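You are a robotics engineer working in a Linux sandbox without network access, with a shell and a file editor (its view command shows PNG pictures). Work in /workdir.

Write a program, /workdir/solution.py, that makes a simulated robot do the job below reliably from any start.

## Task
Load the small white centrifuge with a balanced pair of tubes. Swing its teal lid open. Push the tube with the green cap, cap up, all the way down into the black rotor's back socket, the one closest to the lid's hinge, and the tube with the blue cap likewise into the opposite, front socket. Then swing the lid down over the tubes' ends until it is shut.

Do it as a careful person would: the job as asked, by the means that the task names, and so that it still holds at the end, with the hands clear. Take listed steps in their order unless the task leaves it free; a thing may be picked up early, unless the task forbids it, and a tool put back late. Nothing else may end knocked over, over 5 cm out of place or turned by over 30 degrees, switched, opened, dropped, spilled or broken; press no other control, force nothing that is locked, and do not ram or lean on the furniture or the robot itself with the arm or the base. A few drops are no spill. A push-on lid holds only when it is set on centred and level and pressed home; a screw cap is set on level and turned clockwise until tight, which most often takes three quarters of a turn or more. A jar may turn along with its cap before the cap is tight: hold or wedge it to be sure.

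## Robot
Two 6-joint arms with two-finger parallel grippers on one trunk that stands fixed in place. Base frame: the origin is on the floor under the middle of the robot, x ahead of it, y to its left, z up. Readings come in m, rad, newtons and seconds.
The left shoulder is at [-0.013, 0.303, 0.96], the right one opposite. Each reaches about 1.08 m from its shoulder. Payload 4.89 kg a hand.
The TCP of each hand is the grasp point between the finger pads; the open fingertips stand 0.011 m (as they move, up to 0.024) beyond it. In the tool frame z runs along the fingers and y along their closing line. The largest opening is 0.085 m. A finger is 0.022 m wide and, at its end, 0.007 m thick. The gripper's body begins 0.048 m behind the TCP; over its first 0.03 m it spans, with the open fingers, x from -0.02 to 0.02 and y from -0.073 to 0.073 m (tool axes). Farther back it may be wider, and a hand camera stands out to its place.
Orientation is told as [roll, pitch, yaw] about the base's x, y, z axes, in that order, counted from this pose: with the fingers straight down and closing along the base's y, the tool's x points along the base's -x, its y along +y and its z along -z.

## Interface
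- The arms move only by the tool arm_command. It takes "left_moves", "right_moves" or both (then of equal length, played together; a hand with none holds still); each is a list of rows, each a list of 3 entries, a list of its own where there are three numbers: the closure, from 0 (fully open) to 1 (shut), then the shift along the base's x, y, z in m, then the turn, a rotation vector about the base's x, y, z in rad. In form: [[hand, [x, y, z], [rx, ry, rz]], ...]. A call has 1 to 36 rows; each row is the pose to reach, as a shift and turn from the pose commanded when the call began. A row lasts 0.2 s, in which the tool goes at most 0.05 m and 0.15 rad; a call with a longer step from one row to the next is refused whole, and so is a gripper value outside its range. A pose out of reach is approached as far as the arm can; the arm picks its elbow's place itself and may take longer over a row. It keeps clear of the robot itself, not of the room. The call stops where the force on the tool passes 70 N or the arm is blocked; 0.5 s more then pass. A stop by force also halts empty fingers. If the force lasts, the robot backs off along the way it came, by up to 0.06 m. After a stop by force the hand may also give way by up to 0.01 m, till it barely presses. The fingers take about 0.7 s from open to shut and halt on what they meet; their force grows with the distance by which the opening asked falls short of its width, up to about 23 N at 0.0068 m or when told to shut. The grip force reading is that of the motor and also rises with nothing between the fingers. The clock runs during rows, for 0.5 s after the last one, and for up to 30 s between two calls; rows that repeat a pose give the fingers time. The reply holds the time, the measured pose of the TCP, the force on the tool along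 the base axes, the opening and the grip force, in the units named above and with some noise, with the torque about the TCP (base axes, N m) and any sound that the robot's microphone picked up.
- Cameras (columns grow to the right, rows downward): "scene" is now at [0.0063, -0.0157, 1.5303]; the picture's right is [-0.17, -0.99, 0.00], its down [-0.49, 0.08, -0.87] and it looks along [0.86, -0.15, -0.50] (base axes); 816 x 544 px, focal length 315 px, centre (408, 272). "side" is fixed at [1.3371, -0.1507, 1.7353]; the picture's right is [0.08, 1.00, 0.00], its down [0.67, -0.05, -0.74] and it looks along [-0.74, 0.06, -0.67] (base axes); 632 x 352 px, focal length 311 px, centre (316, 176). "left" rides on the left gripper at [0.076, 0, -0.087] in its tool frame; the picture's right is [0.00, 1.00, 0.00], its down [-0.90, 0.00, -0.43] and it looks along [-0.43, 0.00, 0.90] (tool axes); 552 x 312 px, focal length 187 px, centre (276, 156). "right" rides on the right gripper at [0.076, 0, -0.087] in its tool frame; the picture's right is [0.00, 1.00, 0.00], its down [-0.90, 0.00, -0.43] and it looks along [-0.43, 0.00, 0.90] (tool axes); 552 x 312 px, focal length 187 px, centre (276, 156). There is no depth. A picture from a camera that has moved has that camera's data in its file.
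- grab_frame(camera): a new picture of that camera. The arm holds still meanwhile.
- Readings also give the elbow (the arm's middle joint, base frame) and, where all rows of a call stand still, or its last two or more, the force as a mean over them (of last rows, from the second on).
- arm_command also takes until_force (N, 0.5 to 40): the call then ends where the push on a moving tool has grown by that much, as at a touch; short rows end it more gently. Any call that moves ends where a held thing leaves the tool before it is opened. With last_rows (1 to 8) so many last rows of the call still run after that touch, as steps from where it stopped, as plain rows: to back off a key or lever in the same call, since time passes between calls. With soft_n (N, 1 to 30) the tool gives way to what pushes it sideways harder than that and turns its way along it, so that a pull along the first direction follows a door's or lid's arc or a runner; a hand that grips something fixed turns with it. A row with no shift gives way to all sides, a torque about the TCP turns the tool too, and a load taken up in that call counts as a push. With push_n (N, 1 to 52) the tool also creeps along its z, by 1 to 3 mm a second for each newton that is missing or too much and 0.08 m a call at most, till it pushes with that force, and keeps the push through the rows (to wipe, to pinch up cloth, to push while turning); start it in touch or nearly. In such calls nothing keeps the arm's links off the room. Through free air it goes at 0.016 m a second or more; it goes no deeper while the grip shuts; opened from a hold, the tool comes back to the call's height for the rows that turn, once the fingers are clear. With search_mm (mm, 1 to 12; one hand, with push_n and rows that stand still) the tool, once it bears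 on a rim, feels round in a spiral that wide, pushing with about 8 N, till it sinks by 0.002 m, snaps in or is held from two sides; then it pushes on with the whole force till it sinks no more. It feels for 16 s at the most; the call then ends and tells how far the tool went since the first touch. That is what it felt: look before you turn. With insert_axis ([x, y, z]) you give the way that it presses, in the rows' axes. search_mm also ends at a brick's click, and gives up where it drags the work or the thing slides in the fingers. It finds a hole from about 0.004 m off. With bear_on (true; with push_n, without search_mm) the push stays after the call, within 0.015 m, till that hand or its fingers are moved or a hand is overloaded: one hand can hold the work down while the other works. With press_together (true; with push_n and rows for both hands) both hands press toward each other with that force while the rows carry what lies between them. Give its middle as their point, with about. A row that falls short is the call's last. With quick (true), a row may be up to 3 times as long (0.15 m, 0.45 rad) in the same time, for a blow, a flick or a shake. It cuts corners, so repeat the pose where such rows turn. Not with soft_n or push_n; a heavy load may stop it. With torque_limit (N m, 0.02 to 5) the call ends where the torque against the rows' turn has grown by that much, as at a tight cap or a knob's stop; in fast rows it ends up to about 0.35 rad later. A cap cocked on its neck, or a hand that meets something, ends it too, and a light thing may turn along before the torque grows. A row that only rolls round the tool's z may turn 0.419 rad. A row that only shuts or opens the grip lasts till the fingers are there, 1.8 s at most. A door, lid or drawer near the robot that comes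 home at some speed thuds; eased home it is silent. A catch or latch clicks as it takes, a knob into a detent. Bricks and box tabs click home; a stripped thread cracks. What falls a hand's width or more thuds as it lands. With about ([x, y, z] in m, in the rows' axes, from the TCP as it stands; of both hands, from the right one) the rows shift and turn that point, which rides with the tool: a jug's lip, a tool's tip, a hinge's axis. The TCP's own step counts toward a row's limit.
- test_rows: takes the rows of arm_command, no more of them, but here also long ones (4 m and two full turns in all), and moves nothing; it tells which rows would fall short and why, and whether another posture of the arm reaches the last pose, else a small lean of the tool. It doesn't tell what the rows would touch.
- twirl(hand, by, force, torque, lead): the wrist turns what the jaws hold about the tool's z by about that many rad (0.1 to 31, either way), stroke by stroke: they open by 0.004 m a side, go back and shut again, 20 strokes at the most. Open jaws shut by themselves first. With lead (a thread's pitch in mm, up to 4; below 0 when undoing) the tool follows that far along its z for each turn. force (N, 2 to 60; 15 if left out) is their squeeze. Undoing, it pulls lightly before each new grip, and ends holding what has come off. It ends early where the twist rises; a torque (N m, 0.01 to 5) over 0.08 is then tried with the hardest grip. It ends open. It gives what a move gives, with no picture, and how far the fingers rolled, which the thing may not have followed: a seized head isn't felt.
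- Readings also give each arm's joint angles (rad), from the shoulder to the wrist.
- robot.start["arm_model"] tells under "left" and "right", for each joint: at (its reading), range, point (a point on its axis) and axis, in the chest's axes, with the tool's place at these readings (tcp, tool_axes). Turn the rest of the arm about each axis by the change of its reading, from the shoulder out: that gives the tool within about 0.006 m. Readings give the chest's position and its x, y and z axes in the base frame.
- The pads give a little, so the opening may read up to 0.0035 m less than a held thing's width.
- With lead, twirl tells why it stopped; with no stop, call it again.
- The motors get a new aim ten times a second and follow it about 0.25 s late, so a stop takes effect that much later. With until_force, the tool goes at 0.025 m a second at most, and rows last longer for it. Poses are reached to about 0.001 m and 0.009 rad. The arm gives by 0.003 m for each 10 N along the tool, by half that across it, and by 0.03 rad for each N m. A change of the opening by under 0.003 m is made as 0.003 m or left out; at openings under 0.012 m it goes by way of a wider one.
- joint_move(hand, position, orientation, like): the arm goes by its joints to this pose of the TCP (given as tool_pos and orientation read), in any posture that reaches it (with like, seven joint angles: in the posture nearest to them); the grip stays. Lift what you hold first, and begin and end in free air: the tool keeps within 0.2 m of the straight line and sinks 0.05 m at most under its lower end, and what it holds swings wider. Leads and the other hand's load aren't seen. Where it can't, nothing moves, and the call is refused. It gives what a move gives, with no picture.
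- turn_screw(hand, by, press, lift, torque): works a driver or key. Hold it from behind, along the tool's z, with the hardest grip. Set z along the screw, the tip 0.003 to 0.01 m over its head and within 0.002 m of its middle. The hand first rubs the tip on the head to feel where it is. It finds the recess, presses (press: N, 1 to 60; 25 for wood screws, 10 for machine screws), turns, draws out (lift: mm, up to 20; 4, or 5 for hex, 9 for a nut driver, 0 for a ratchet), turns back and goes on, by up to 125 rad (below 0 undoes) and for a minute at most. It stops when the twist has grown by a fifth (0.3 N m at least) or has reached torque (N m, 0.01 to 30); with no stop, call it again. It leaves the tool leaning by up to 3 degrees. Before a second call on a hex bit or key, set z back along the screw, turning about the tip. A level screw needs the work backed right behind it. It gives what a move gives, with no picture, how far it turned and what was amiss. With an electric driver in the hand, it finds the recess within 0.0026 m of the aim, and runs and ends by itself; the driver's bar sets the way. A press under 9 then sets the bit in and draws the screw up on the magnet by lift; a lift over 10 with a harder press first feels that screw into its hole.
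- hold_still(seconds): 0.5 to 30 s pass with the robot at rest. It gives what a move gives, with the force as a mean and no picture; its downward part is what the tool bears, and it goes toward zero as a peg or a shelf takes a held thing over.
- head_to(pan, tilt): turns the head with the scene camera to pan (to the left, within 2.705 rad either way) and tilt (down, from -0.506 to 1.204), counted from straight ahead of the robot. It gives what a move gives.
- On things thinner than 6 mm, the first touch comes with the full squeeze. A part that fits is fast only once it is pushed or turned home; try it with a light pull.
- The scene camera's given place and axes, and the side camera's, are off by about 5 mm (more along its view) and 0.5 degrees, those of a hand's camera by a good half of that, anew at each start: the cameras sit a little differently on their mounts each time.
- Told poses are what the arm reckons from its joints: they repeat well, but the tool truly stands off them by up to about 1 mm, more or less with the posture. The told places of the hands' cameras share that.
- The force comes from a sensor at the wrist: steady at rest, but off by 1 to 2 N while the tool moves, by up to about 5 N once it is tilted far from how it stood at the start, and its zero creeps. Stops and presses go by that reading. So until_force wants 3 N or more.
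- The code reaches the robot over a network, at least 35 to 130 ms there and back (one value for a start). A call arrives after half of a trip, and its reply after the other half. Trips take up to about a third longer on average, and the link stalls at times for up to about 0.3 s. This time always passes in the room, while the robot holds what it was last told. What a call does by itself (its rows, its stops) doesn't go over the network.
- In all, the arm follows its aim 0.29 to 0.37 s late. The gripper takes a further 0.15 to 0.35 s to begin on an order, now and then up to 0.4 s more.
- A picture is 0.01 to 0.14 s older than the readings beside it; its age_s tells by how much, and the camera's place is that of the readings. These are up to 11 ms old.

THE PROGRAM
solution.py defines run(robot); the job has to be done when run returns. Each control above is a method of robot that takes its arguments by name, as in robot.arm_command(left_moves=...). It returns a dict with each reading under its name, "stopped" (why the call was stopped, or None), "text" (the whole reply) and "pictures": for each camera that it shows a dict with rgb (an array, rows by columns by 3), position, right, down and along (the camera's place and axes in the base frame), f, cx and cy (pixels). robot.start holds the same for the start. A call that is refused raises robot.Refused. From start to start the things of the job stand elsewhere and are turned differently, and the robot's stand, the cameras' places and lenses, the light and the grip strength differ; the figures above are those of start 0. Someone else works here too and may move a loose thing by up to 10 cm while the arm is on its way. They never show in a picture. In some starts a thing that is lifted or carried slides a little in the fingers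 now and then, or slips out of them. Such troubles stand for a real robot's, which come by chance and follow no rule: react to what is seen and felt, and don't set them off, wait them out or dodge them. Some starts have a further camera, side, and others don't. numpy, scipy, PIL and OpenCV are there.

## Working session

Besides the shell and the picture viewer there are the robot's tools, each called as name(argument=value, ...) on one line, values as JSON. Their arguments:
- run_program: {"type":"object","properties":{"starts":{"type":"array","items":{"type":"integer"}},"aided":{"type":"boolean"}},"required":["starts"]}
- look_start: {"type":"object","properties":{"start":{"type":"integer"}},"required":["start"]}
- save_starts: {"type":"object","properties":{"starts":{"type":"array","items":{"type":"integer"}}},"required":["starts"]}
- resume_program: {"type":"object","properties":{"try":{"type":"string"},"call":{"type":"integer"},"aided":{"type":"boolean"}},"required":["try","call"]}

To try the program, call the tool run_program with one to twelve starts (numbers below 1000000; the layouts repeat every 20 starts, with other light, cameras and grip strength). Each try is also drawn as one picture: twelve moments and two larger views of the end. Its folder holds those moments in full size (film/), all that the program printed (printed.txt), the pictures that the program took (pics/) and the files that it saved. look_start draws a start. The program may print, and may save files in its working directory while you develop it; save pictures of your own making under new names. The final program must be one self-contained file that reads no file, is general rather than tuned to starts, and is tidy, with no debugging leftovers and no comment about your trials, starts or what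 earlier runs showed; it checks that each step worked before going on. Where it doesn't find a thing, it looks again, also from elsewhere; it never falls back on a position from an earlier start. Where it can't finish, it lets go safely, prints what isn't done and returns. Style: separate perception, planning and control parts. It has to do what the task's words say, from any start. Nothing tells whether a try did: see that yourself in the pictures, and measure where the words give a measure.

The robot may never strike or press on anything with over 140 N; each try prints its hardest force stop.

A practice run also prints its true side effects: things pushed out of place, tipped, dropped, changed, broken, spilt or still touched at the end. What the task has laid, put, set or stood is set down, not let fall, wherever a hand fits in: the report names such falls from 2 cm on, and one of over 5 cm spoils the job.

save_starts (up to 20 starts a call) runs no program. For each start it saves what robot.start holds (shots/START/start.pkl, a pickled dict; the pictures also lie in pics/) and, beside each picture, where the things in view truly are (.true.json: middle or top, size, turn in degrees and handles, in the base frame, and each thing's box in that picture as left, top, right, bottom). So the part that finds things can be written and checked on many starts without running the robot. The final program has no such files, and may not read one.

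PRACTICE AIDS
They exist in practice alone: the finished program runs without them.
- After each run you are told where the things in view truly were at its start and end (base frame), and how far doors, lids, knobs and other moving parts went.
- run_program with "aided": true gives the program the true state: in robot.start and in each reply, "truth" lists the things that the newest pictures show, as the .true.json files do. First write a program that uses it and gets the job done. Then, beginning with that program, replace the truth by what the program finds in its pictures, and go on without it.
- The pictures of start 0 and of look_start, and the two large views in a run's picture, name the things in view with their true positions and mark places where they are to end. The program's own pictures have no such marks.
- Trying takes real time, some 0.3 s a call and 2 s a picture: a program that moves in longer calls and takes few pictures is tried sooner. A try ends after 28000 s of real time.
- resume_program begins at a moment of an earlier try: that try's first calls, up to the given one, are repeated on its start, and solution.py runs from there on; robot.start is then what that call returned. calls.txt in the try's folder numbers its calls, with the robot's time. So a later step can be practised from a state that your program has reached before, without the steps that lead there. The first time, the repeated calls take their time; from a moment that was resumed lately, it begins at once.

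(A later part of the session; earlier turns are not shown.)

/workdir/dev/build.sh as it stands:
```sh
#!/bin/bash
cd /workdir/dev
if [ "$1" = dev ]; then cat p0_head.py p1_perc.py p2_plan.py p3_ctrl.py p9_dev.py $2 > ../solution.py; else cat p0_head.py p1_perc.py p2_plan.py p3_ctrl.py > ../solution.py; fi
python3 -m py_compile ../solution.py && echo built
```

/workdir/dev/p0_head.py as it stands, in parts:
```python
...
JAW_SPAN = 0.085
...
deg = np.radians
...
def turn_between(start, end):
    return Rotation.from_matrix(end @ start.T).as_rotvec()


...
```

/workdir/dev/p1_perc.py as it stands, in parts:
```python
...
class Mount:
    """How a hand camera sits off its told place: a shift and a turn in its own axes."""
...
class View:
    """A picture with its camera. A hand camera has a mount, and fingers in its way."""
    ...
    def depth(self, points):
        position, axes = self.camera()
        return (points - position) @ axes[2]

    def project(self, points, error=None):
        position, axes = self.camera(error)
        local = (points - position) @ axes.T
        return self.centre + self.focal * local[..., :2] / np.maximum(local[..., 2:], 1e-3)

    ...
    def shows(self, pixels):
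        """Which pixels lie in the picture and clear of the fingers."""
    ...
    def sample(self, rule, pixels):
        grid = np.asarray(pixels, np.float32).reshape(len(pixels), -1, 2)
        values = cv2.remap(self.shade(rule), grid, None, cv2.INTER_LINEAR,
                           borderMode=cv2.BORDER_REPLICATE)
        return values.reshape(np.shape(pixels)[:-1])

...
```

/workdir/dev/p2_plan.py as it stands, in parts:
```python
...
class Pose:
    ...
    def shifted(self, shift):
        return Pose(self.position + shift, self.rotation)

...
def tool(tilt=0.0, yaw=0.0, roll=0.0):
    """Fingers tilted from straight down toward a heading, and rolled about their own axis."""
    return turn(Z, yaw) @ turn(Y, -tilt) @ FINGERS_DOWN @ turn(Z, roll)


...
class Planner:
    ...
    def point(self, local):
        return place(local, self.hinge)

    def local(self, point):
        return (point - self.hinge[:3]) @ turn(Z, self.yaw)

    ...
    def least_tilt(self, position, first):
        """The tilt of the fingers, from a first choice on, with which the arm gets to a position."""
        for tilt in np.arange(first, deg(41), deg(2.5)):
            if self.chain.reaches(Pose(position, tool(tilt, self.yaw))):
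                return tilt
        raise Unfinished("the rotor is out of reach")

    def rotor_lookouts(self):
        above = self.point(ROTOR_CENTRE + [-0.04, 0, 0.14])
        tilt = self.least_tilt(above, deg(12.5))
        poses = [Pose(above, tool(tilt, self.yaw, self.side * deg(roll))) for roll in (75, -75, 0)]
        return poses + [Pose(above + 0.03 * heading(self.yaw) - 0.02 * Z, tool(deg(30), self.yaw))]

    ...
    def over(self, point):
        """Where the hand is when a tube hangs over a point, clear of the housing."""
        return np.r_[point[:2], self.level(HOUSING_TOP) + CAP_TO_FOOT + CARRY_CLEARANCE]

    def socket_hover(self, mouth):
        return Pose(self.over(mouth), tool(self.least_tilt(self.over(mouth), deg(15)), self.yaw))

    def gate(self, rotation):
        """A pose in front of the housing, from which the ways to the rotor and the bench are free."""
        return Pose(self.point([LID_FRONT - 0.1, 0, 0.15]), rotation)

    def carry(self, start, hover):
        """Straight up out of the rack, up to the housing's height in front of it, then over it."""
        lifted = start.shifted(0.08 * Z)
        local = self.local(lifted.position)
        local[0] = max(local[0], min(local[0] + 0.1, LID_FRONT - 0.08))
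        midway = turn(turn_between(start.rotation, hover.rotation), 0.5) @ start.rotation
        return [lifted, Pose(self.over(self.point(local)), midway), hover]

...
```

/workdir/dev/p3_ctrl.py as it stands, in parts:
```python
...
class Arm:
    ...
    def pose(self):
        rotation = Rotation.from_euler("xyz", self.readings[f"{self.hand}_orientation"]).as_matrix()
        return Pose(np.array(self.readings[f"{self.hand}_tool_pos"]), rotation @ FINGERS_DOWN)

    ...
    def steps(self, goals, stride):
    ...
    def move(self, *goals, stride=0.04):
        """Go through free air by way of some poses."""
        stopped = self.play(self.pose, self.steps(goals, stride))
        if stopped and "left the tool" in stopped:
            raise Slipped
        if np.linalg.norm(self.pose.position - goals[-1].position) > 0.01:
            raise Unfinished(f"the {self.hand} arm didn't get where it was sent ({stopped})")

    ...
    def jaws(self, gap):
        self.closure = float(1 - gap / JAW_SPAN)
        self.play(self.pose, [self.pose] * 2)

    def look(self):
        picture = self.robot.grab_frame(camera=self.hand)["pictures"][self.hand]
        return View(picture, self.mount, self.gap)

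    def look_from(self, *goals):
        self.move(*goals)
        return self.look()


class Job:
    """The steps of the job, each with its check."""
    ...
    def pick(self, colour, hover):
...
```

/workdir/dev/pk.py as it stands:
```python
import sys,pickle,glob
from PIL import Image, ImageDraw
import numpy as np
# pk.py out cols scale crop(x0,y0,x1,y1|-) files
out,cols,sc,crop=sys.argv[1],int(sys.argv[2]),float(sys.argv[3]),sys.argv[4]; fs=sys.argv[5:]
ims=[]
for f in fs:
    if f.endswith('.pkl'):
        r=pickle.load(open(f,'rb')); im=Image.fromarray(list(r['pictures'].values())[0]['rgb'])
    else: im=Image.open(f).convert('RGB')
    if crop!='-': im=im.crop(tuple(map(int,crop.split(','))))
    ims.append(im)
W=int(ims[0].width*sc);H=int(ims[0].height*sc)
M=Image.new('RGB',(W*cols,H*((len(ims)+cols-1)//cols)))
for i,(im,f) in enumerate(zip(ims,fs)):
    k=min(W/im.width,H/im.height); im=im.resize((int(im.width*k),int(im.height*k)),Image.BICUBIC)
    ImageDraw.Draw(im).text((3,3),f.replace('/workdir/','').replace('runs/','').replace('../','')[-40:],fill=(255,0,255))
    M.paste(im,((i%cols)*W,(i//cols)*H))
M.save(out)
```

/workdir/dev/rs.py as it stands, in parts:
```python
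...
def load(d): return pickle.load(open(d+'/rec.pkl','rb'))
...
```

```bash
cd /workdir/dev; cat > rv.py <<'EOF'
import sys,pickle,numpy as np
from PIL import Image, ImageDraw
# rv.py out cols scale crop|- run:n,n,n ...
out,cols,sc,crop=sys.argv[1],int(sys.argv[2]),float(sys.argv[3]),sys.argv[4]
ims=[]
for a in sys.argv[5:]:
    d,ns=a.split(':'); rec=[e for e in pickle.load(open('/workdir/runs/'+d+'/rec.pkl','rb')) if e['name']!='spy']
    for n in ns.split(','):
        e=rec[int(n)]; p=e['reply']['pictures']; im=Image.fromarray(np.asarray(p[e['kw'].get('camera',list(p)[0])]['rgb']))
        if crop!='-': im=im.crop(tuple(map(int,crop.split(','))))
        ims.append((im,d+':'+n))
W=int(ims[0][0].width*sc);H=int(ims[0][0].height*sc)
M=Image.new('RGB',(W*cols,H*((len(ims)+cols-1)//cols)))
for i,(im,f) in enumerate(ims):
    k=min(W/im.width,H/im.height); im=im.resize((int(im.width*k),int(im.height*k)),Image.BICUBIC)
    ImageDraw.Draw(im).text((3,3),f,fill=(255,0,255)); M.paste(im,((i%cols)*W,(i//cols)*H))
M.save(out)
EOF
python3 rv.py /tmp/m.png 2 1.3 - 005_start14:61,63,83,85,88,31
python3 - <<'EOF'
from rs import *
rec=[e for e in load('../runs/005_start0') if e['name']!='spy']
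for t in rec[55]['reply']['truth']: print(t)
print(list(rec[55]['reply']['pictures']))
EOF
```

```text
{'name': 'centrifuge lid', 'centre': [1.071, -0.15, 1.115], 'handles': [[1.044, -0.15, 1.296]], 'moves': 'turns', 'axis': [0.0, 1.0, 0.0], 'pivot': [1.095, -0.15, 0.957], 'now': 81.5, 'shut_open': [0.0, 95.0]}
{'name': 'suspension tube', 'centre': [0.992, -0.161, 0.893], 'size': [0.022, 0.022, 0.085], 'yaw': 102.0, 'tilt': 1, 'foot_top_z': [0.85, 0.935]}
{'name': 'suspension tube', 'centre': [0.594, -0.07, 0.787], 'size': [0.022, 0.022, 0.085], 'yaw': 180.0, 'tilt': 0, 'foot_top_z': [0.745, 0.83]}
{'name': 'centrifuge timer dial', 'centre': [0.727, -0.22, 0.826], 'handles': [[0.726, -0.22, 0.828]], 'moves': 'turns', 'axis': [0.62, 0.0, -0.78], 'pivot': [0.735, -0.22, 0.817], 'now': 0.0, 'shut_open': [0.0, 120.0]}
{'name': 'centrifuge start key', 'centre': [0.714, -0.09, 0.802], 'handles': [[0.712, -0.09, 0.805]], 'moves': 'slides', 'axis': [0.62, 0.0, -0.78], 'now': -0.0, 'shut_open': [0.0, 0.003]}
{'name': 'mortar', 'centre': [0.75, -0.43, 0.785], 'size': [0.13, 0.127, 0.09], 'yaw': 180.0, 'tilt': 0, 'foot_top_z': [0.74, 0.83]}
{'name': 'suspension tube', 'centre': [0.594, -0.15, 0.787], 'size': [0.022, 0.022, 0.085], 'yaw': 162.0, 'tilt': 0, 'foot_top_z': [0.745, 0.83]}
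{'name': 'suspension tube', 'centre': [0.594, -0.11, 0.787], 'size': [0.022, 0.022, 0.085], 'yaw': -170.0, 'tilt': 0, 'foot_top_z': [0.745, 0.83]}
{'name': 'spin rack', 'centre': [0.594, -0.13, 0.76], 'size': [0.174, 0.06, 0.04], 'yaw': -90.0, 'tilt': 0, 'foot_top_z': [0.74, 0.78]}
[]
```

View /tmp/m.png

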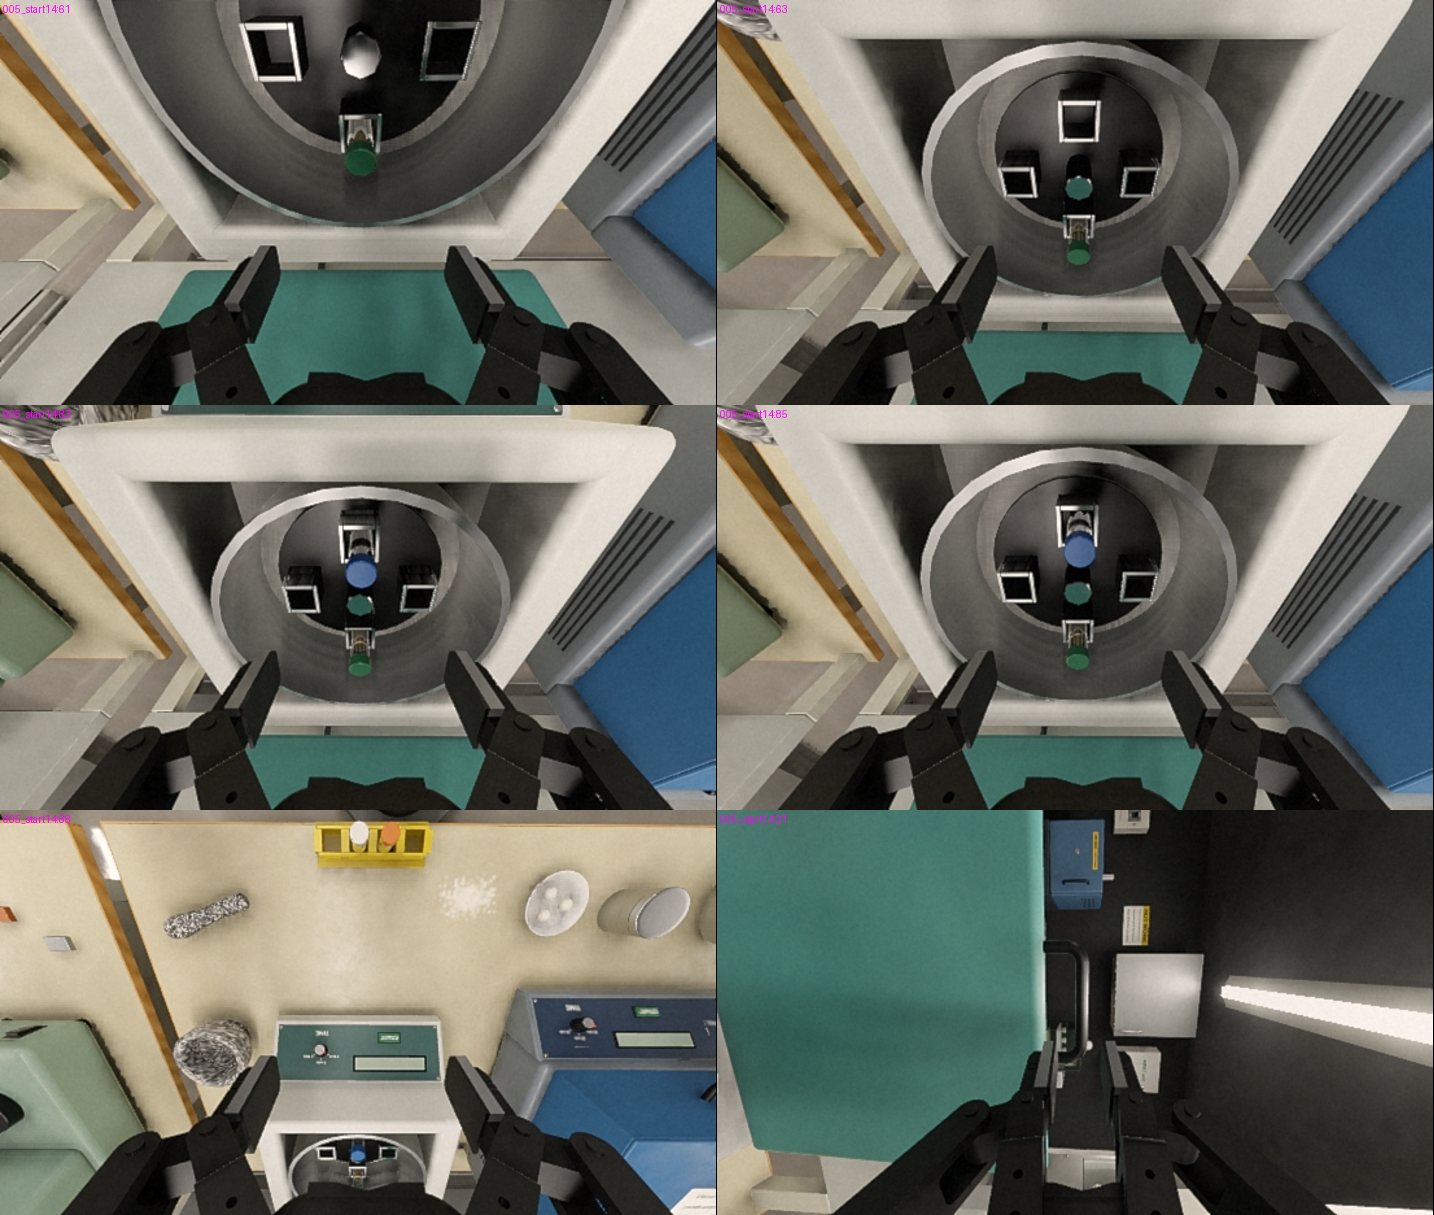

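```bash
cd /workdir; sed -n 50,58p runs/005_start0/calls.txt | cut -c1-200; cat > solution.py <<'EOF'
import numpy as np
def run(robot):
    r=robot.grab_frame(camera='right')
    def show(r):
        t=[(x['centre'],x['tilt']) for x in r['truth'] if 'tube' in x['name'] and x['centre'][0]>0.8]
        ro=[x['now'] for x in r['truth'] if 'rotor' in x['name']]
        print(r['clock'],r['right_tool_pos'],r['right_gripper_width'],t,ro,r['stopped'])
    show(r)
    for i in range(9):
        r=robot.arm_command(right_moves=[[1,[0,0,-0.004],[0,0,0]],[1,[0,0,-0.008],[0,0,0]]],until_force=6); show(r)
        if r['stopped']: break
    robot.grab_frame(camera='right')
EOF
```

```text
50 75.6 s grab_frame
51 78.7 s arm_command
52 80.4 s arm_command
53 84.6 s arm_command
54 86.3 s arm_command
55 88.8 s arm_command
56 90.1 s arm_command
57 92.7 s arm_command
58 94.0 s arm_command
```

resume_program(try="005_start0", call=54, aided=true)

```text
start 0: the program crashed; ended at 86 s after 1 calls; force stops 0; side effects: tube is still touched; picture: runs/006_start0/film.png
truly, at the start (base frame, m): centrifuge lid middle [0.935, -0.15, 0.957], turned to -0.0 degrees (shut 0.0, open 95.0); suspension tube middle [0.594, -0.19, 0.787], turned 180.0 degrees; suspension tube middle [0.594, -0.07, 0.787], turned 180.0 degrees
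truly, at the end (base frame, m): centrifuge lid middle [1.071, -0.15, 1.115], turned to 81.5 degrees (shut 0.0, open 95.0); suspension tube middle [0.991, -0.15, 0.962], turned 95.0 degrees; centrifuge back socket top [0.992, -0.15, 0.85], turned -90.0 degrees; suspension tube middle [0.594, -0.07, 0.787], turned 180.0 degrees; centrifuge rotor middle [0.93, -0.15, 0.851], turned to 0.0 degrees (shut 0.0, open 360.0); centrifuge timer dial middle [0.727, -0.22, 0.826], turned to 0.0 degrees (shut 0.0, open 120.0); centrifuge start key middle [0.714, -0.09, 0.802], slid to -0.0 (shut 0.0, open 0.003); mortar middle [0.75, -0.43, 0.785], turned 180.0 degrees
truly, parts that move: centrifuge lid turns from 0 (shut) to 95 (open) degrees: -0 at the start, -0 to 81.5 on the way, 81.5 at the end; centrifuge timer dial turns from 0 (shut) to 120 (open) degrees: 0 at the start, 0 to 0 on the way, 0 at the end; centrifuge start key slides from 0 (shut) to 3 (open) mm: -0 at the start, -0 to -0 on the way, -0 at the end; planetary mill timer dial turns from 0 (shut) to 120 (open) degrees: 0 at the start, 0 to 0 on the way, 0 at the end; milling pedestal second drawer slides from 0 (shut) to 330 (open) mm: 0 at the start, 0 to 0 on the way, 0 at the end; centrifuge rotor turns from 0 (shut) to 360 (open) degrees: 0 at the start, 0 to 0 on the way, 0 at the end
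Traceback (most recent call last):
  File "solution.py", line 8, in run
    show(r)
    ~~~~^^^
  File "solution.py", line 7, in show
    print(r['clock'],r['right_tool_pos'],r['right_gripper_width'],t,ro,r['stopped'])
          ~^^^^^^^^^
KeyError: 'clock'
```

```bash
cd /workdir; cat > solution.py <<'EOF'
import numpy as np
def run(robot):
    r=robot.grab_frame(camera='right')
    def show(r):
        t=[(x['centre'],x['tilt']) for x in r['truth'] if 'tube' in x['name'] and x['centre'][0]>0.8]
        ro=[x['now'] for x in r['truth'] if 'rotor' in x['name']]
        print(r['clock'],r['right_tool_pos'],r['right_gripper_width'],t,ro,r['stopped'])
    for i in range(12):
        r=robot.arm_command(right_moves=[[1,[0,0,-0.003],[0,0,0]],[1,[0,0,-0.006],[0,0,0]]],until_force=6); show(r)
        if r['stopped']: break
    robot.grab_frame(camera='right')
EOF
```

```text
(no output)
```

resume_program(try="005_start0", call=54, aided=true)

```text
start 0: the program ran to its end; ended at 88 s after 3 calls; force stops 0; side effects: none; picture: runs/007_start0/film.png
truly, at the start (base frame, m): centrifuge lid middle [0.935, -0.15, 0.957], turned to -0.0 degrees (shut 0.0, open 95.0); suspension tube middle [0.594, -0.19, 0.787], turned 180.0 degrees; suspension tube middle [0.594, -0.07, 0.787], turned 180.0 degrees
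truly, at the end (base frame, m): centrifuge lid middle [1.071, -0.15, 1.115], turned to 81.5 degrees (shut 0.0, open 95.0); suspension tube middle [0.993, -0.151, 0.893], turned 97.0 degrees; centrifuge back socket top [0.992, -0.15, 0.85], turned -90.0 degrees; suspension tube middle [0.594, -0.07, 0.787], turned 180.0 degrees; centrifuge rotor middle [0.93, -0.15, 0.851], turned to 0.0 degrees (shut 0.0, open 360.0); centrifuge timer dial middle [0.727, -0.22, 0.826], turned to 0.0 degrees (shut 0.0, open 120.0); centrifuge start key middle [0.714, -0.09, 0.802], slid to -0.0 (shut 0.0, open 0.003); mortar middle [0.75, -0.43, 0.785], turned 180.0 degrees; suspension tube middle [0.594, -0.15, 0.787], turned 162.0 degrees; suspension tube middle [0.594, -0.11, 0.787], turned -170.0 degrees
truly, parts that move: centrifuge lid turns from 0 (shut) to 95 (open) degrees: -0 at the start, -0 to 81.5 on the way, 81.5 at the end; centrifuge rotor turns from 0 (shut) to 360 (open) degrees: 0 at the start, 0 to 0 on the way, 0 at the end; centrifuge timer dial turns from 0 (shut) to 120 (open) degrees: 0 at the start, 0 to 0 on the way, 0 at the end; centrifuge start key slides from 0 (shut) to 3 (open) mm: -0 at the start, -0 to -0 on the way, -0 at the end
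87.5 [0.9925, -0.15, 0.9884] 0.0 [([0.99, -0.152, 0.893], 2)] [0.0] stopped in row 2 (right hand): the held thing left the tool; the commanded pose is now the measured one
```

```bash
cd /workdir/dev; ls ../runs/004_start9/ ../runs/004_start8 | tr '\n' ' '; python3 - <<'EOF'
import pickle,glob
for f in glob.glob('../runs/004_start*/*lost.pkl'):
    r=pickle.load(open(f,'rb')); print(f,[t for t in r['truth'] if 'tube' in t['name']][:2])
EOF
python3 pk.py /tmp/m.png 2 1.3 - ../runs/004_start*/*lost.pkl
```

```text
../runs/004_start8: calls.txt f01_greenA.pkl f02_greenheld.pkl f03_blueA.pkl f04_blueheld.pkl f05_lost.pkl film film.png log.txt pics printed.txt solution.py  ../runs/004_start9/: calls.txt f01_greenA.pkl f02_greenheld.pkl f03_lost.pkl film film.png log.txt pics printed.txt solution.py ../runs/004_start9/f03_lost.pkl [{'name': 'suspension tube', 'centre': [0.583, -0.254, 0.751], 'size': [0.022, 0.022, 0.085], 'yaw': 57.0, 'tilt': 90, 'foot_top_z': [0.736, 0.767]}, {'name': 'suspension tube', 'centre': [0.47, -0.214, 0.787], 'size': [0.022, 0.022, 0.085], 'yaw': 180.0, 'tilt': 0, 'foot_top_z': [0.745, 0.83]}]
../runs/004_start8/f05_lost.pkl [{'name': 'suspension tube', 'centre': [0.47, -0.142, 0.787], 'size': [0.022, 0.022, 0.085], 'yaw': -166.0, 'tilt': 0, 'foot_top_z': [0.745, 0.83]}, {'name': 'suspension tube', 'centre': [0.537, -0.166, 0.785], 'size': [0.022, 0.022, 0.085], 'yaw': -123.0, 'tilt': 3, 'foot_top_z': [0.742, 0.828]}]
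```

View /tmp/m.png

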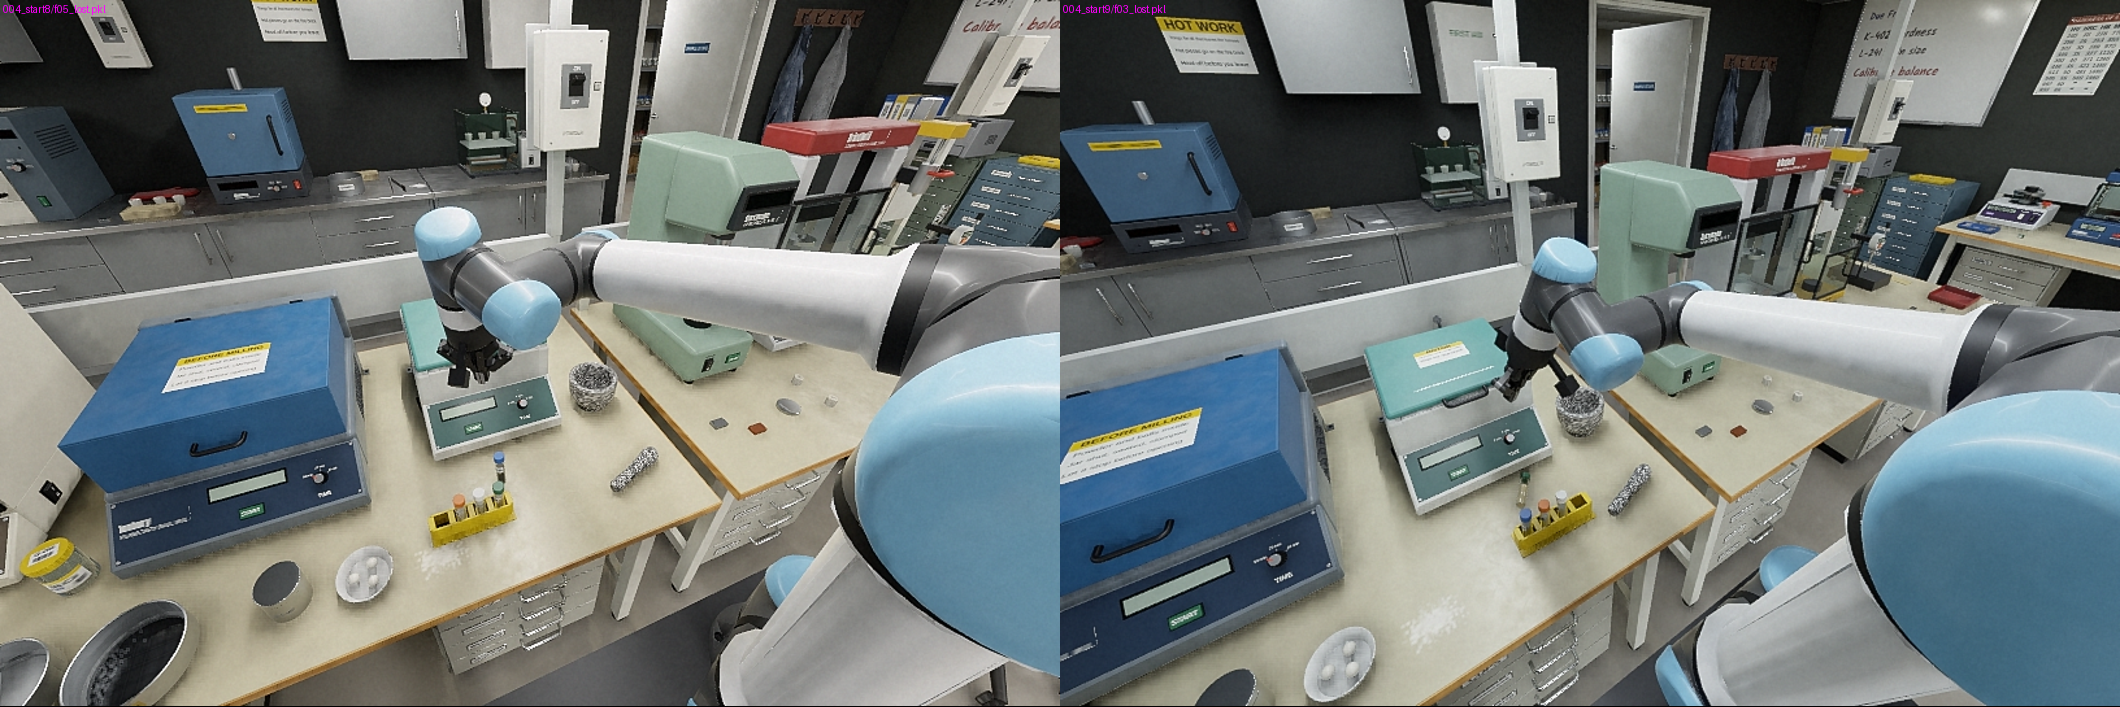

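```bash
cd /workdir/dev; cat > lib.py <<'EOF'
import pickle,numpy as np,cv2,sys
np.set_printoptions(precision=4,suppress=True,linewidth=200)
exec(open('/workdir/dev/p0_head.py').read()+open('/workdir/dev/p1_perc.py').read()+open('/workdir/dev/p2_plan.py').read())
def calls(d): return [e for e in pickle.load(open('/workdir/runs/'+d+'/rec.pkl','rb')) if e['name']!='spy']
def spies(d,fn): return [e for e in pickle.load(open('/workdir/runs/'+d+'/rec.pkl','rb')) if e['name']=='spy' and e['fn']==fn]
def view_of(rec,n,mount=None):
    e=rec[n]; c=e['kw']['camera']
    gap=None
    if c!='scene':
        k=n
        while c+'_gripper_width' not in rec[k]['reply']: k-=1
        gap=rec[k]['reply'][c+'_gripper_width']
    return View(e['reply']['pictures'][c],mount,gap)
def draw(view,polys,sc=2,col=(255,0,255),im=None):
    if im is None: im=cv2.resize(np.clip(view.rgb,0,255).astype(np.uint8),None,fx=sc,fy=sc,interpolation=cv2.INTER_CUBIC)
    for p in polys:
        p=np.asarray(p,float); px=(view.project(p)+0.5)*sc-0.5
        for q,d in zip(px,view.depth(p)):
            if d>0.02 and abs(q).max()<1e4: cv2.circle(im,(int(round(q[0])),int(round(q[1]))),0,col,1)
    return im
def save(ims,cols,f='/tmp/m.png'):
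    while len(ims)%cols: ims.append(np.zeros_like(ims[0]))
    cv2.imwrite(f,np.vstack([np.hstack(ims[i:i+cols]) for i in range(0,len(ims),cols)])[...,::-1])
EOF
cat > g1.py <<'EOF'
from lib import *
d='005_start14'; rec=calls(d); m=Mount(); m.error=spies(d,'fit_rotor')[0]['out']['mount_error']
vs=[view_of(rec,n,m) for n in (35,37,39,41)]
H=np.array([1.045,-0.15,0.957]); C=H+[-0.165,0,0]
a=np.linspace(0,2*np.pi,180,False)
def ring(r,z): return np.c_[C[0]+r*np.cos(a),C[1]+r*np.sin(a),np.full(len(a),z)]
# radial edge search
for name,rs,zs,sg in (('rim in',np.arange(0.1,0.135,0.001),np.arange(0.9,0.95,0.001),1),('rim out',np.arange(0.11,0.14,0.001),np.arange(0.9,0.95,0.001),-1),('disc',np.arange(0.07,0.11,0.001),np.arange(0.83,0.87,0.001),1)):
    best=[]
    for r in rs:
        for z in zs:
            s=0
            for v in vs:
                p1,p2=v.project(ring(r+0.001,z)),v.project(ring(r-0.001,z)); ok=v.shows(p1)
                s+=(sg*(v.sample(brightness,p1)-v.sample(brightness,p2)))[ok].sum()
            best.append((s,r,z))
    print(name,np.array(sorted(best)[::-1][:3]))
# square edges
t=np.linspace(-0.1,0.1,60)
for name,mk in (('front in',lambda o,z:np.c_[np.full(60,H[0]+o),H[1]+t,np.full(60,z)]),):
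    pass
L=lambda a,b:np.linspace(H*[1,1,0]+a,H*[1,1,0]+b,80)
polys=[ring(0.12,0.93),ring(0.125,0.93),ring(0.09,0.85),ring(0.12,0.835)]
for x in (-0.32,-0.295,-0.035,-0.01): polys.append(L([x,-0.16,0.945],[x,0.16,0.945]))
for y in (-0.16,-0.135,0.135,0.16): polys.append(L([-0.32,y,0.945],[-0.01,y,0.945]))
save([draw(v,polys,1.5) for v in vs],2)
EOF
python3 g1.py
```

```text
rim in [[84.6896  0.118   0.942 ]
 [78.0759  0.118   0.941 ]
 [76.7135  0.118   0.943 ]]
rim out [[75.0063  0.124   0.942 ]
 [74.8337  0.124   0.943 ]
 [73.0614  0.125   0.94  ]]
disc [[69.7483  0.095   0.847 ]
 [68.2464  0.095   0.846 ]
 [66.8025  0.095   0.848 ]]
```

View /tmp/m.png

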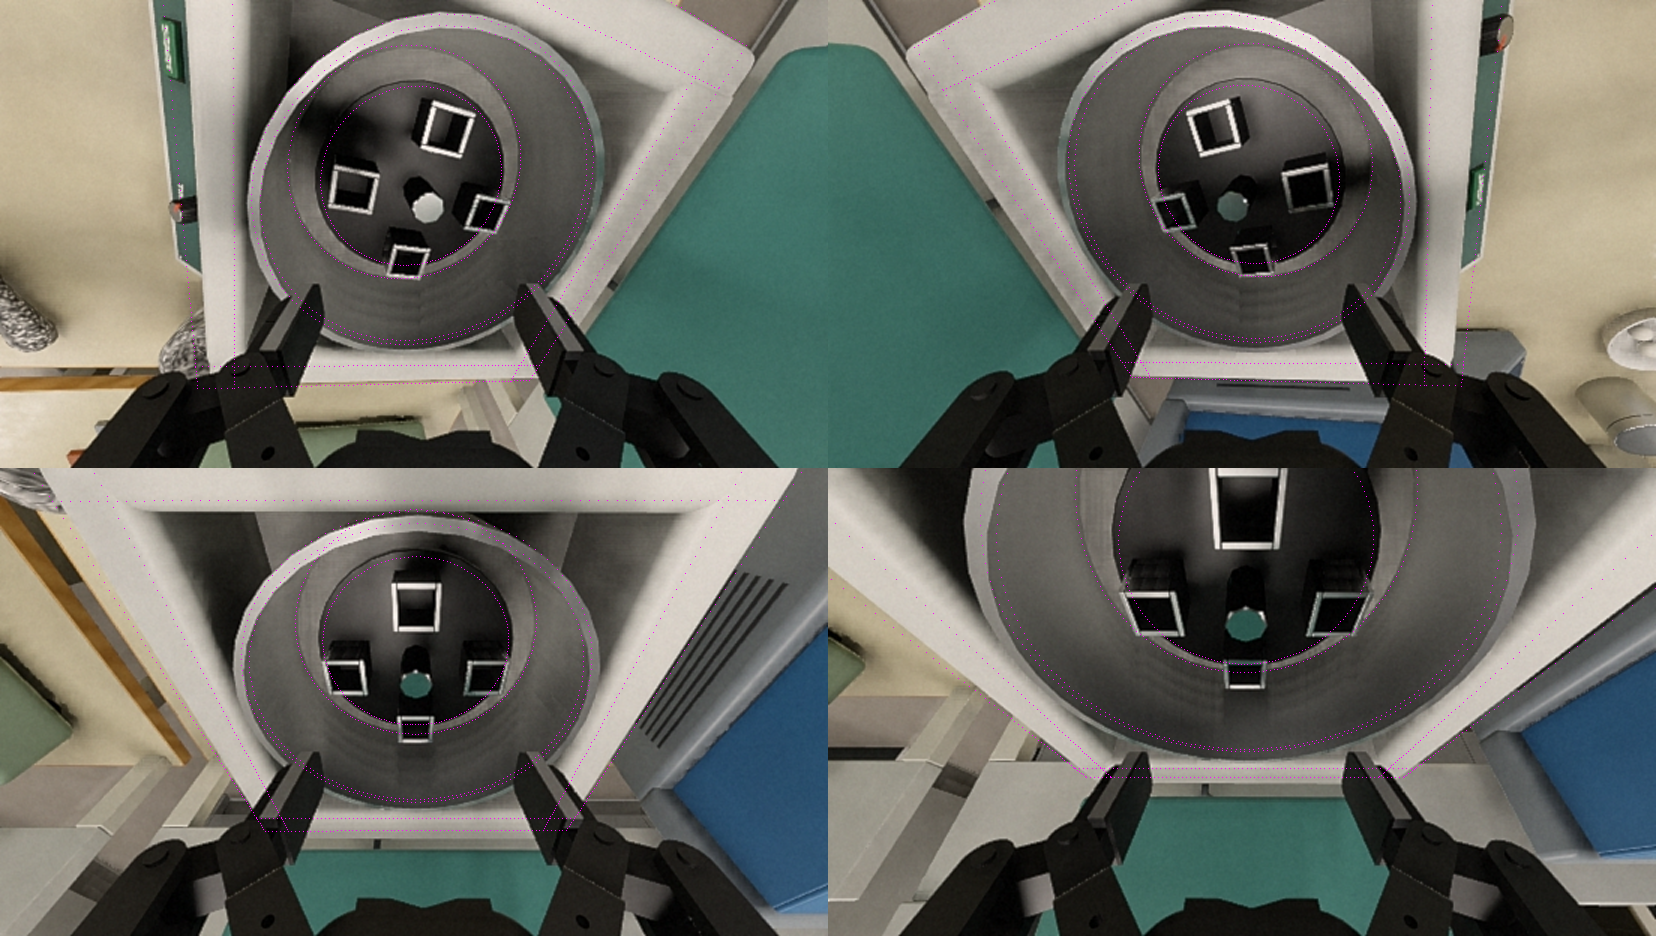

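```bash
cd /workdir/dev; cat > x_drop.py <<'EOF'

def _drop_load(self, colour, mouth):
    arm, plan = self.arm, self.plan
    rng = np.random.default_rng(int(abs(self.robot.start["left_tool_pos"][0]) * 1e4) + len(colour) + int(self.robot.start["pictures"]["scene"]["f"]*100))
    hover = plan.socket_hover(mouth)
    if not self.pick(colour, hover):
        print("pick failed"); arm.jaws(0.042); arm.move(arm.pose.shifted(0.15*Z)); return
    arm.look()
    poses = arm.steps(plan.carry(arm.pose, hover), 0.04)
    k = int(rng.integers(2, len(poses) - 2)) if rng.random() < 0.5 else int(rng.integers(len(poses) - 9, len(poses) - 2))
    o = arm.pose
    rows = [[1.0 if i < k else 0.3, (p.position - o.position).tolist(), turn_between(o.rotation, p.rotation).tolist()] for i, p in enumerate(poses[:k + 5])]
    arm.readings = self.robot.arm_command(**{arm.hand + "_moves": rows})
    arm.jaws(JAW_SPAN)
    arm.move(Pose(plan.over(arm.pose.position) + 0.03 * Z, arm.pose.rotation))
    arm.move(plan.gate(tool(0, 0)))
    arm.look_from(Pose(plan.point([-0.62, 0, 0.13]), tool(0, 0)))
    T = {}
    def note():
        for t in self.robot.last["truth"]:
            if "tube" in t["name"] and (t["tilt"] > 0.5 or abs(t["centre"][2] - 0.787) > 0.0015) and not any(np.linalg.norm(np.array(t["centre"]) - c) < 0.004 for c in _OLD):
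                T["t"] = t
    note()
    arm.look_from(plan.gate(tool(0, 0)), plan.rotor_lookouts()[2]); note()
    t = T.get("t")
    print("DROP", colour, k, len(poses), np.round(plan.local(poses[min(k + 2, len(poses) - 1)].position), 3), "->", t and (np.round(plan.local(np.array(t["centre"])), 3).tolist(), t["tilt"], t["yaw"]))
    if not t: return
    c = np.array(t["centre"]); _OLD.append(c)
    loc = plan.local(c)
    z = 0.975 if loc[0] > -0.45 else 0.87
    z = max(z, c[2] + 0.07)
    p = np.r_[c[:2], z]
    tilt = plan.least_tilt(p, 0.0)
    arm.move(Pose(plan.over(p), tool(tilt, 0)))
    for roll in (75, 0, -75):
        arm.look_from(Pose(p, tool(tilt, 0, plan.side * deg(roll))))
    arm.move(Pose(plan.over(p), tool(tilt, 0)))
_OLD = []
Job.load = _drop_load
Job.shut_lid = lambda self: None
Job.withdraw = lambda self: None
Job.check_lid = lambda self: self.lid
EOF
./build.sh dev x_drop.py
```

```text
built
```

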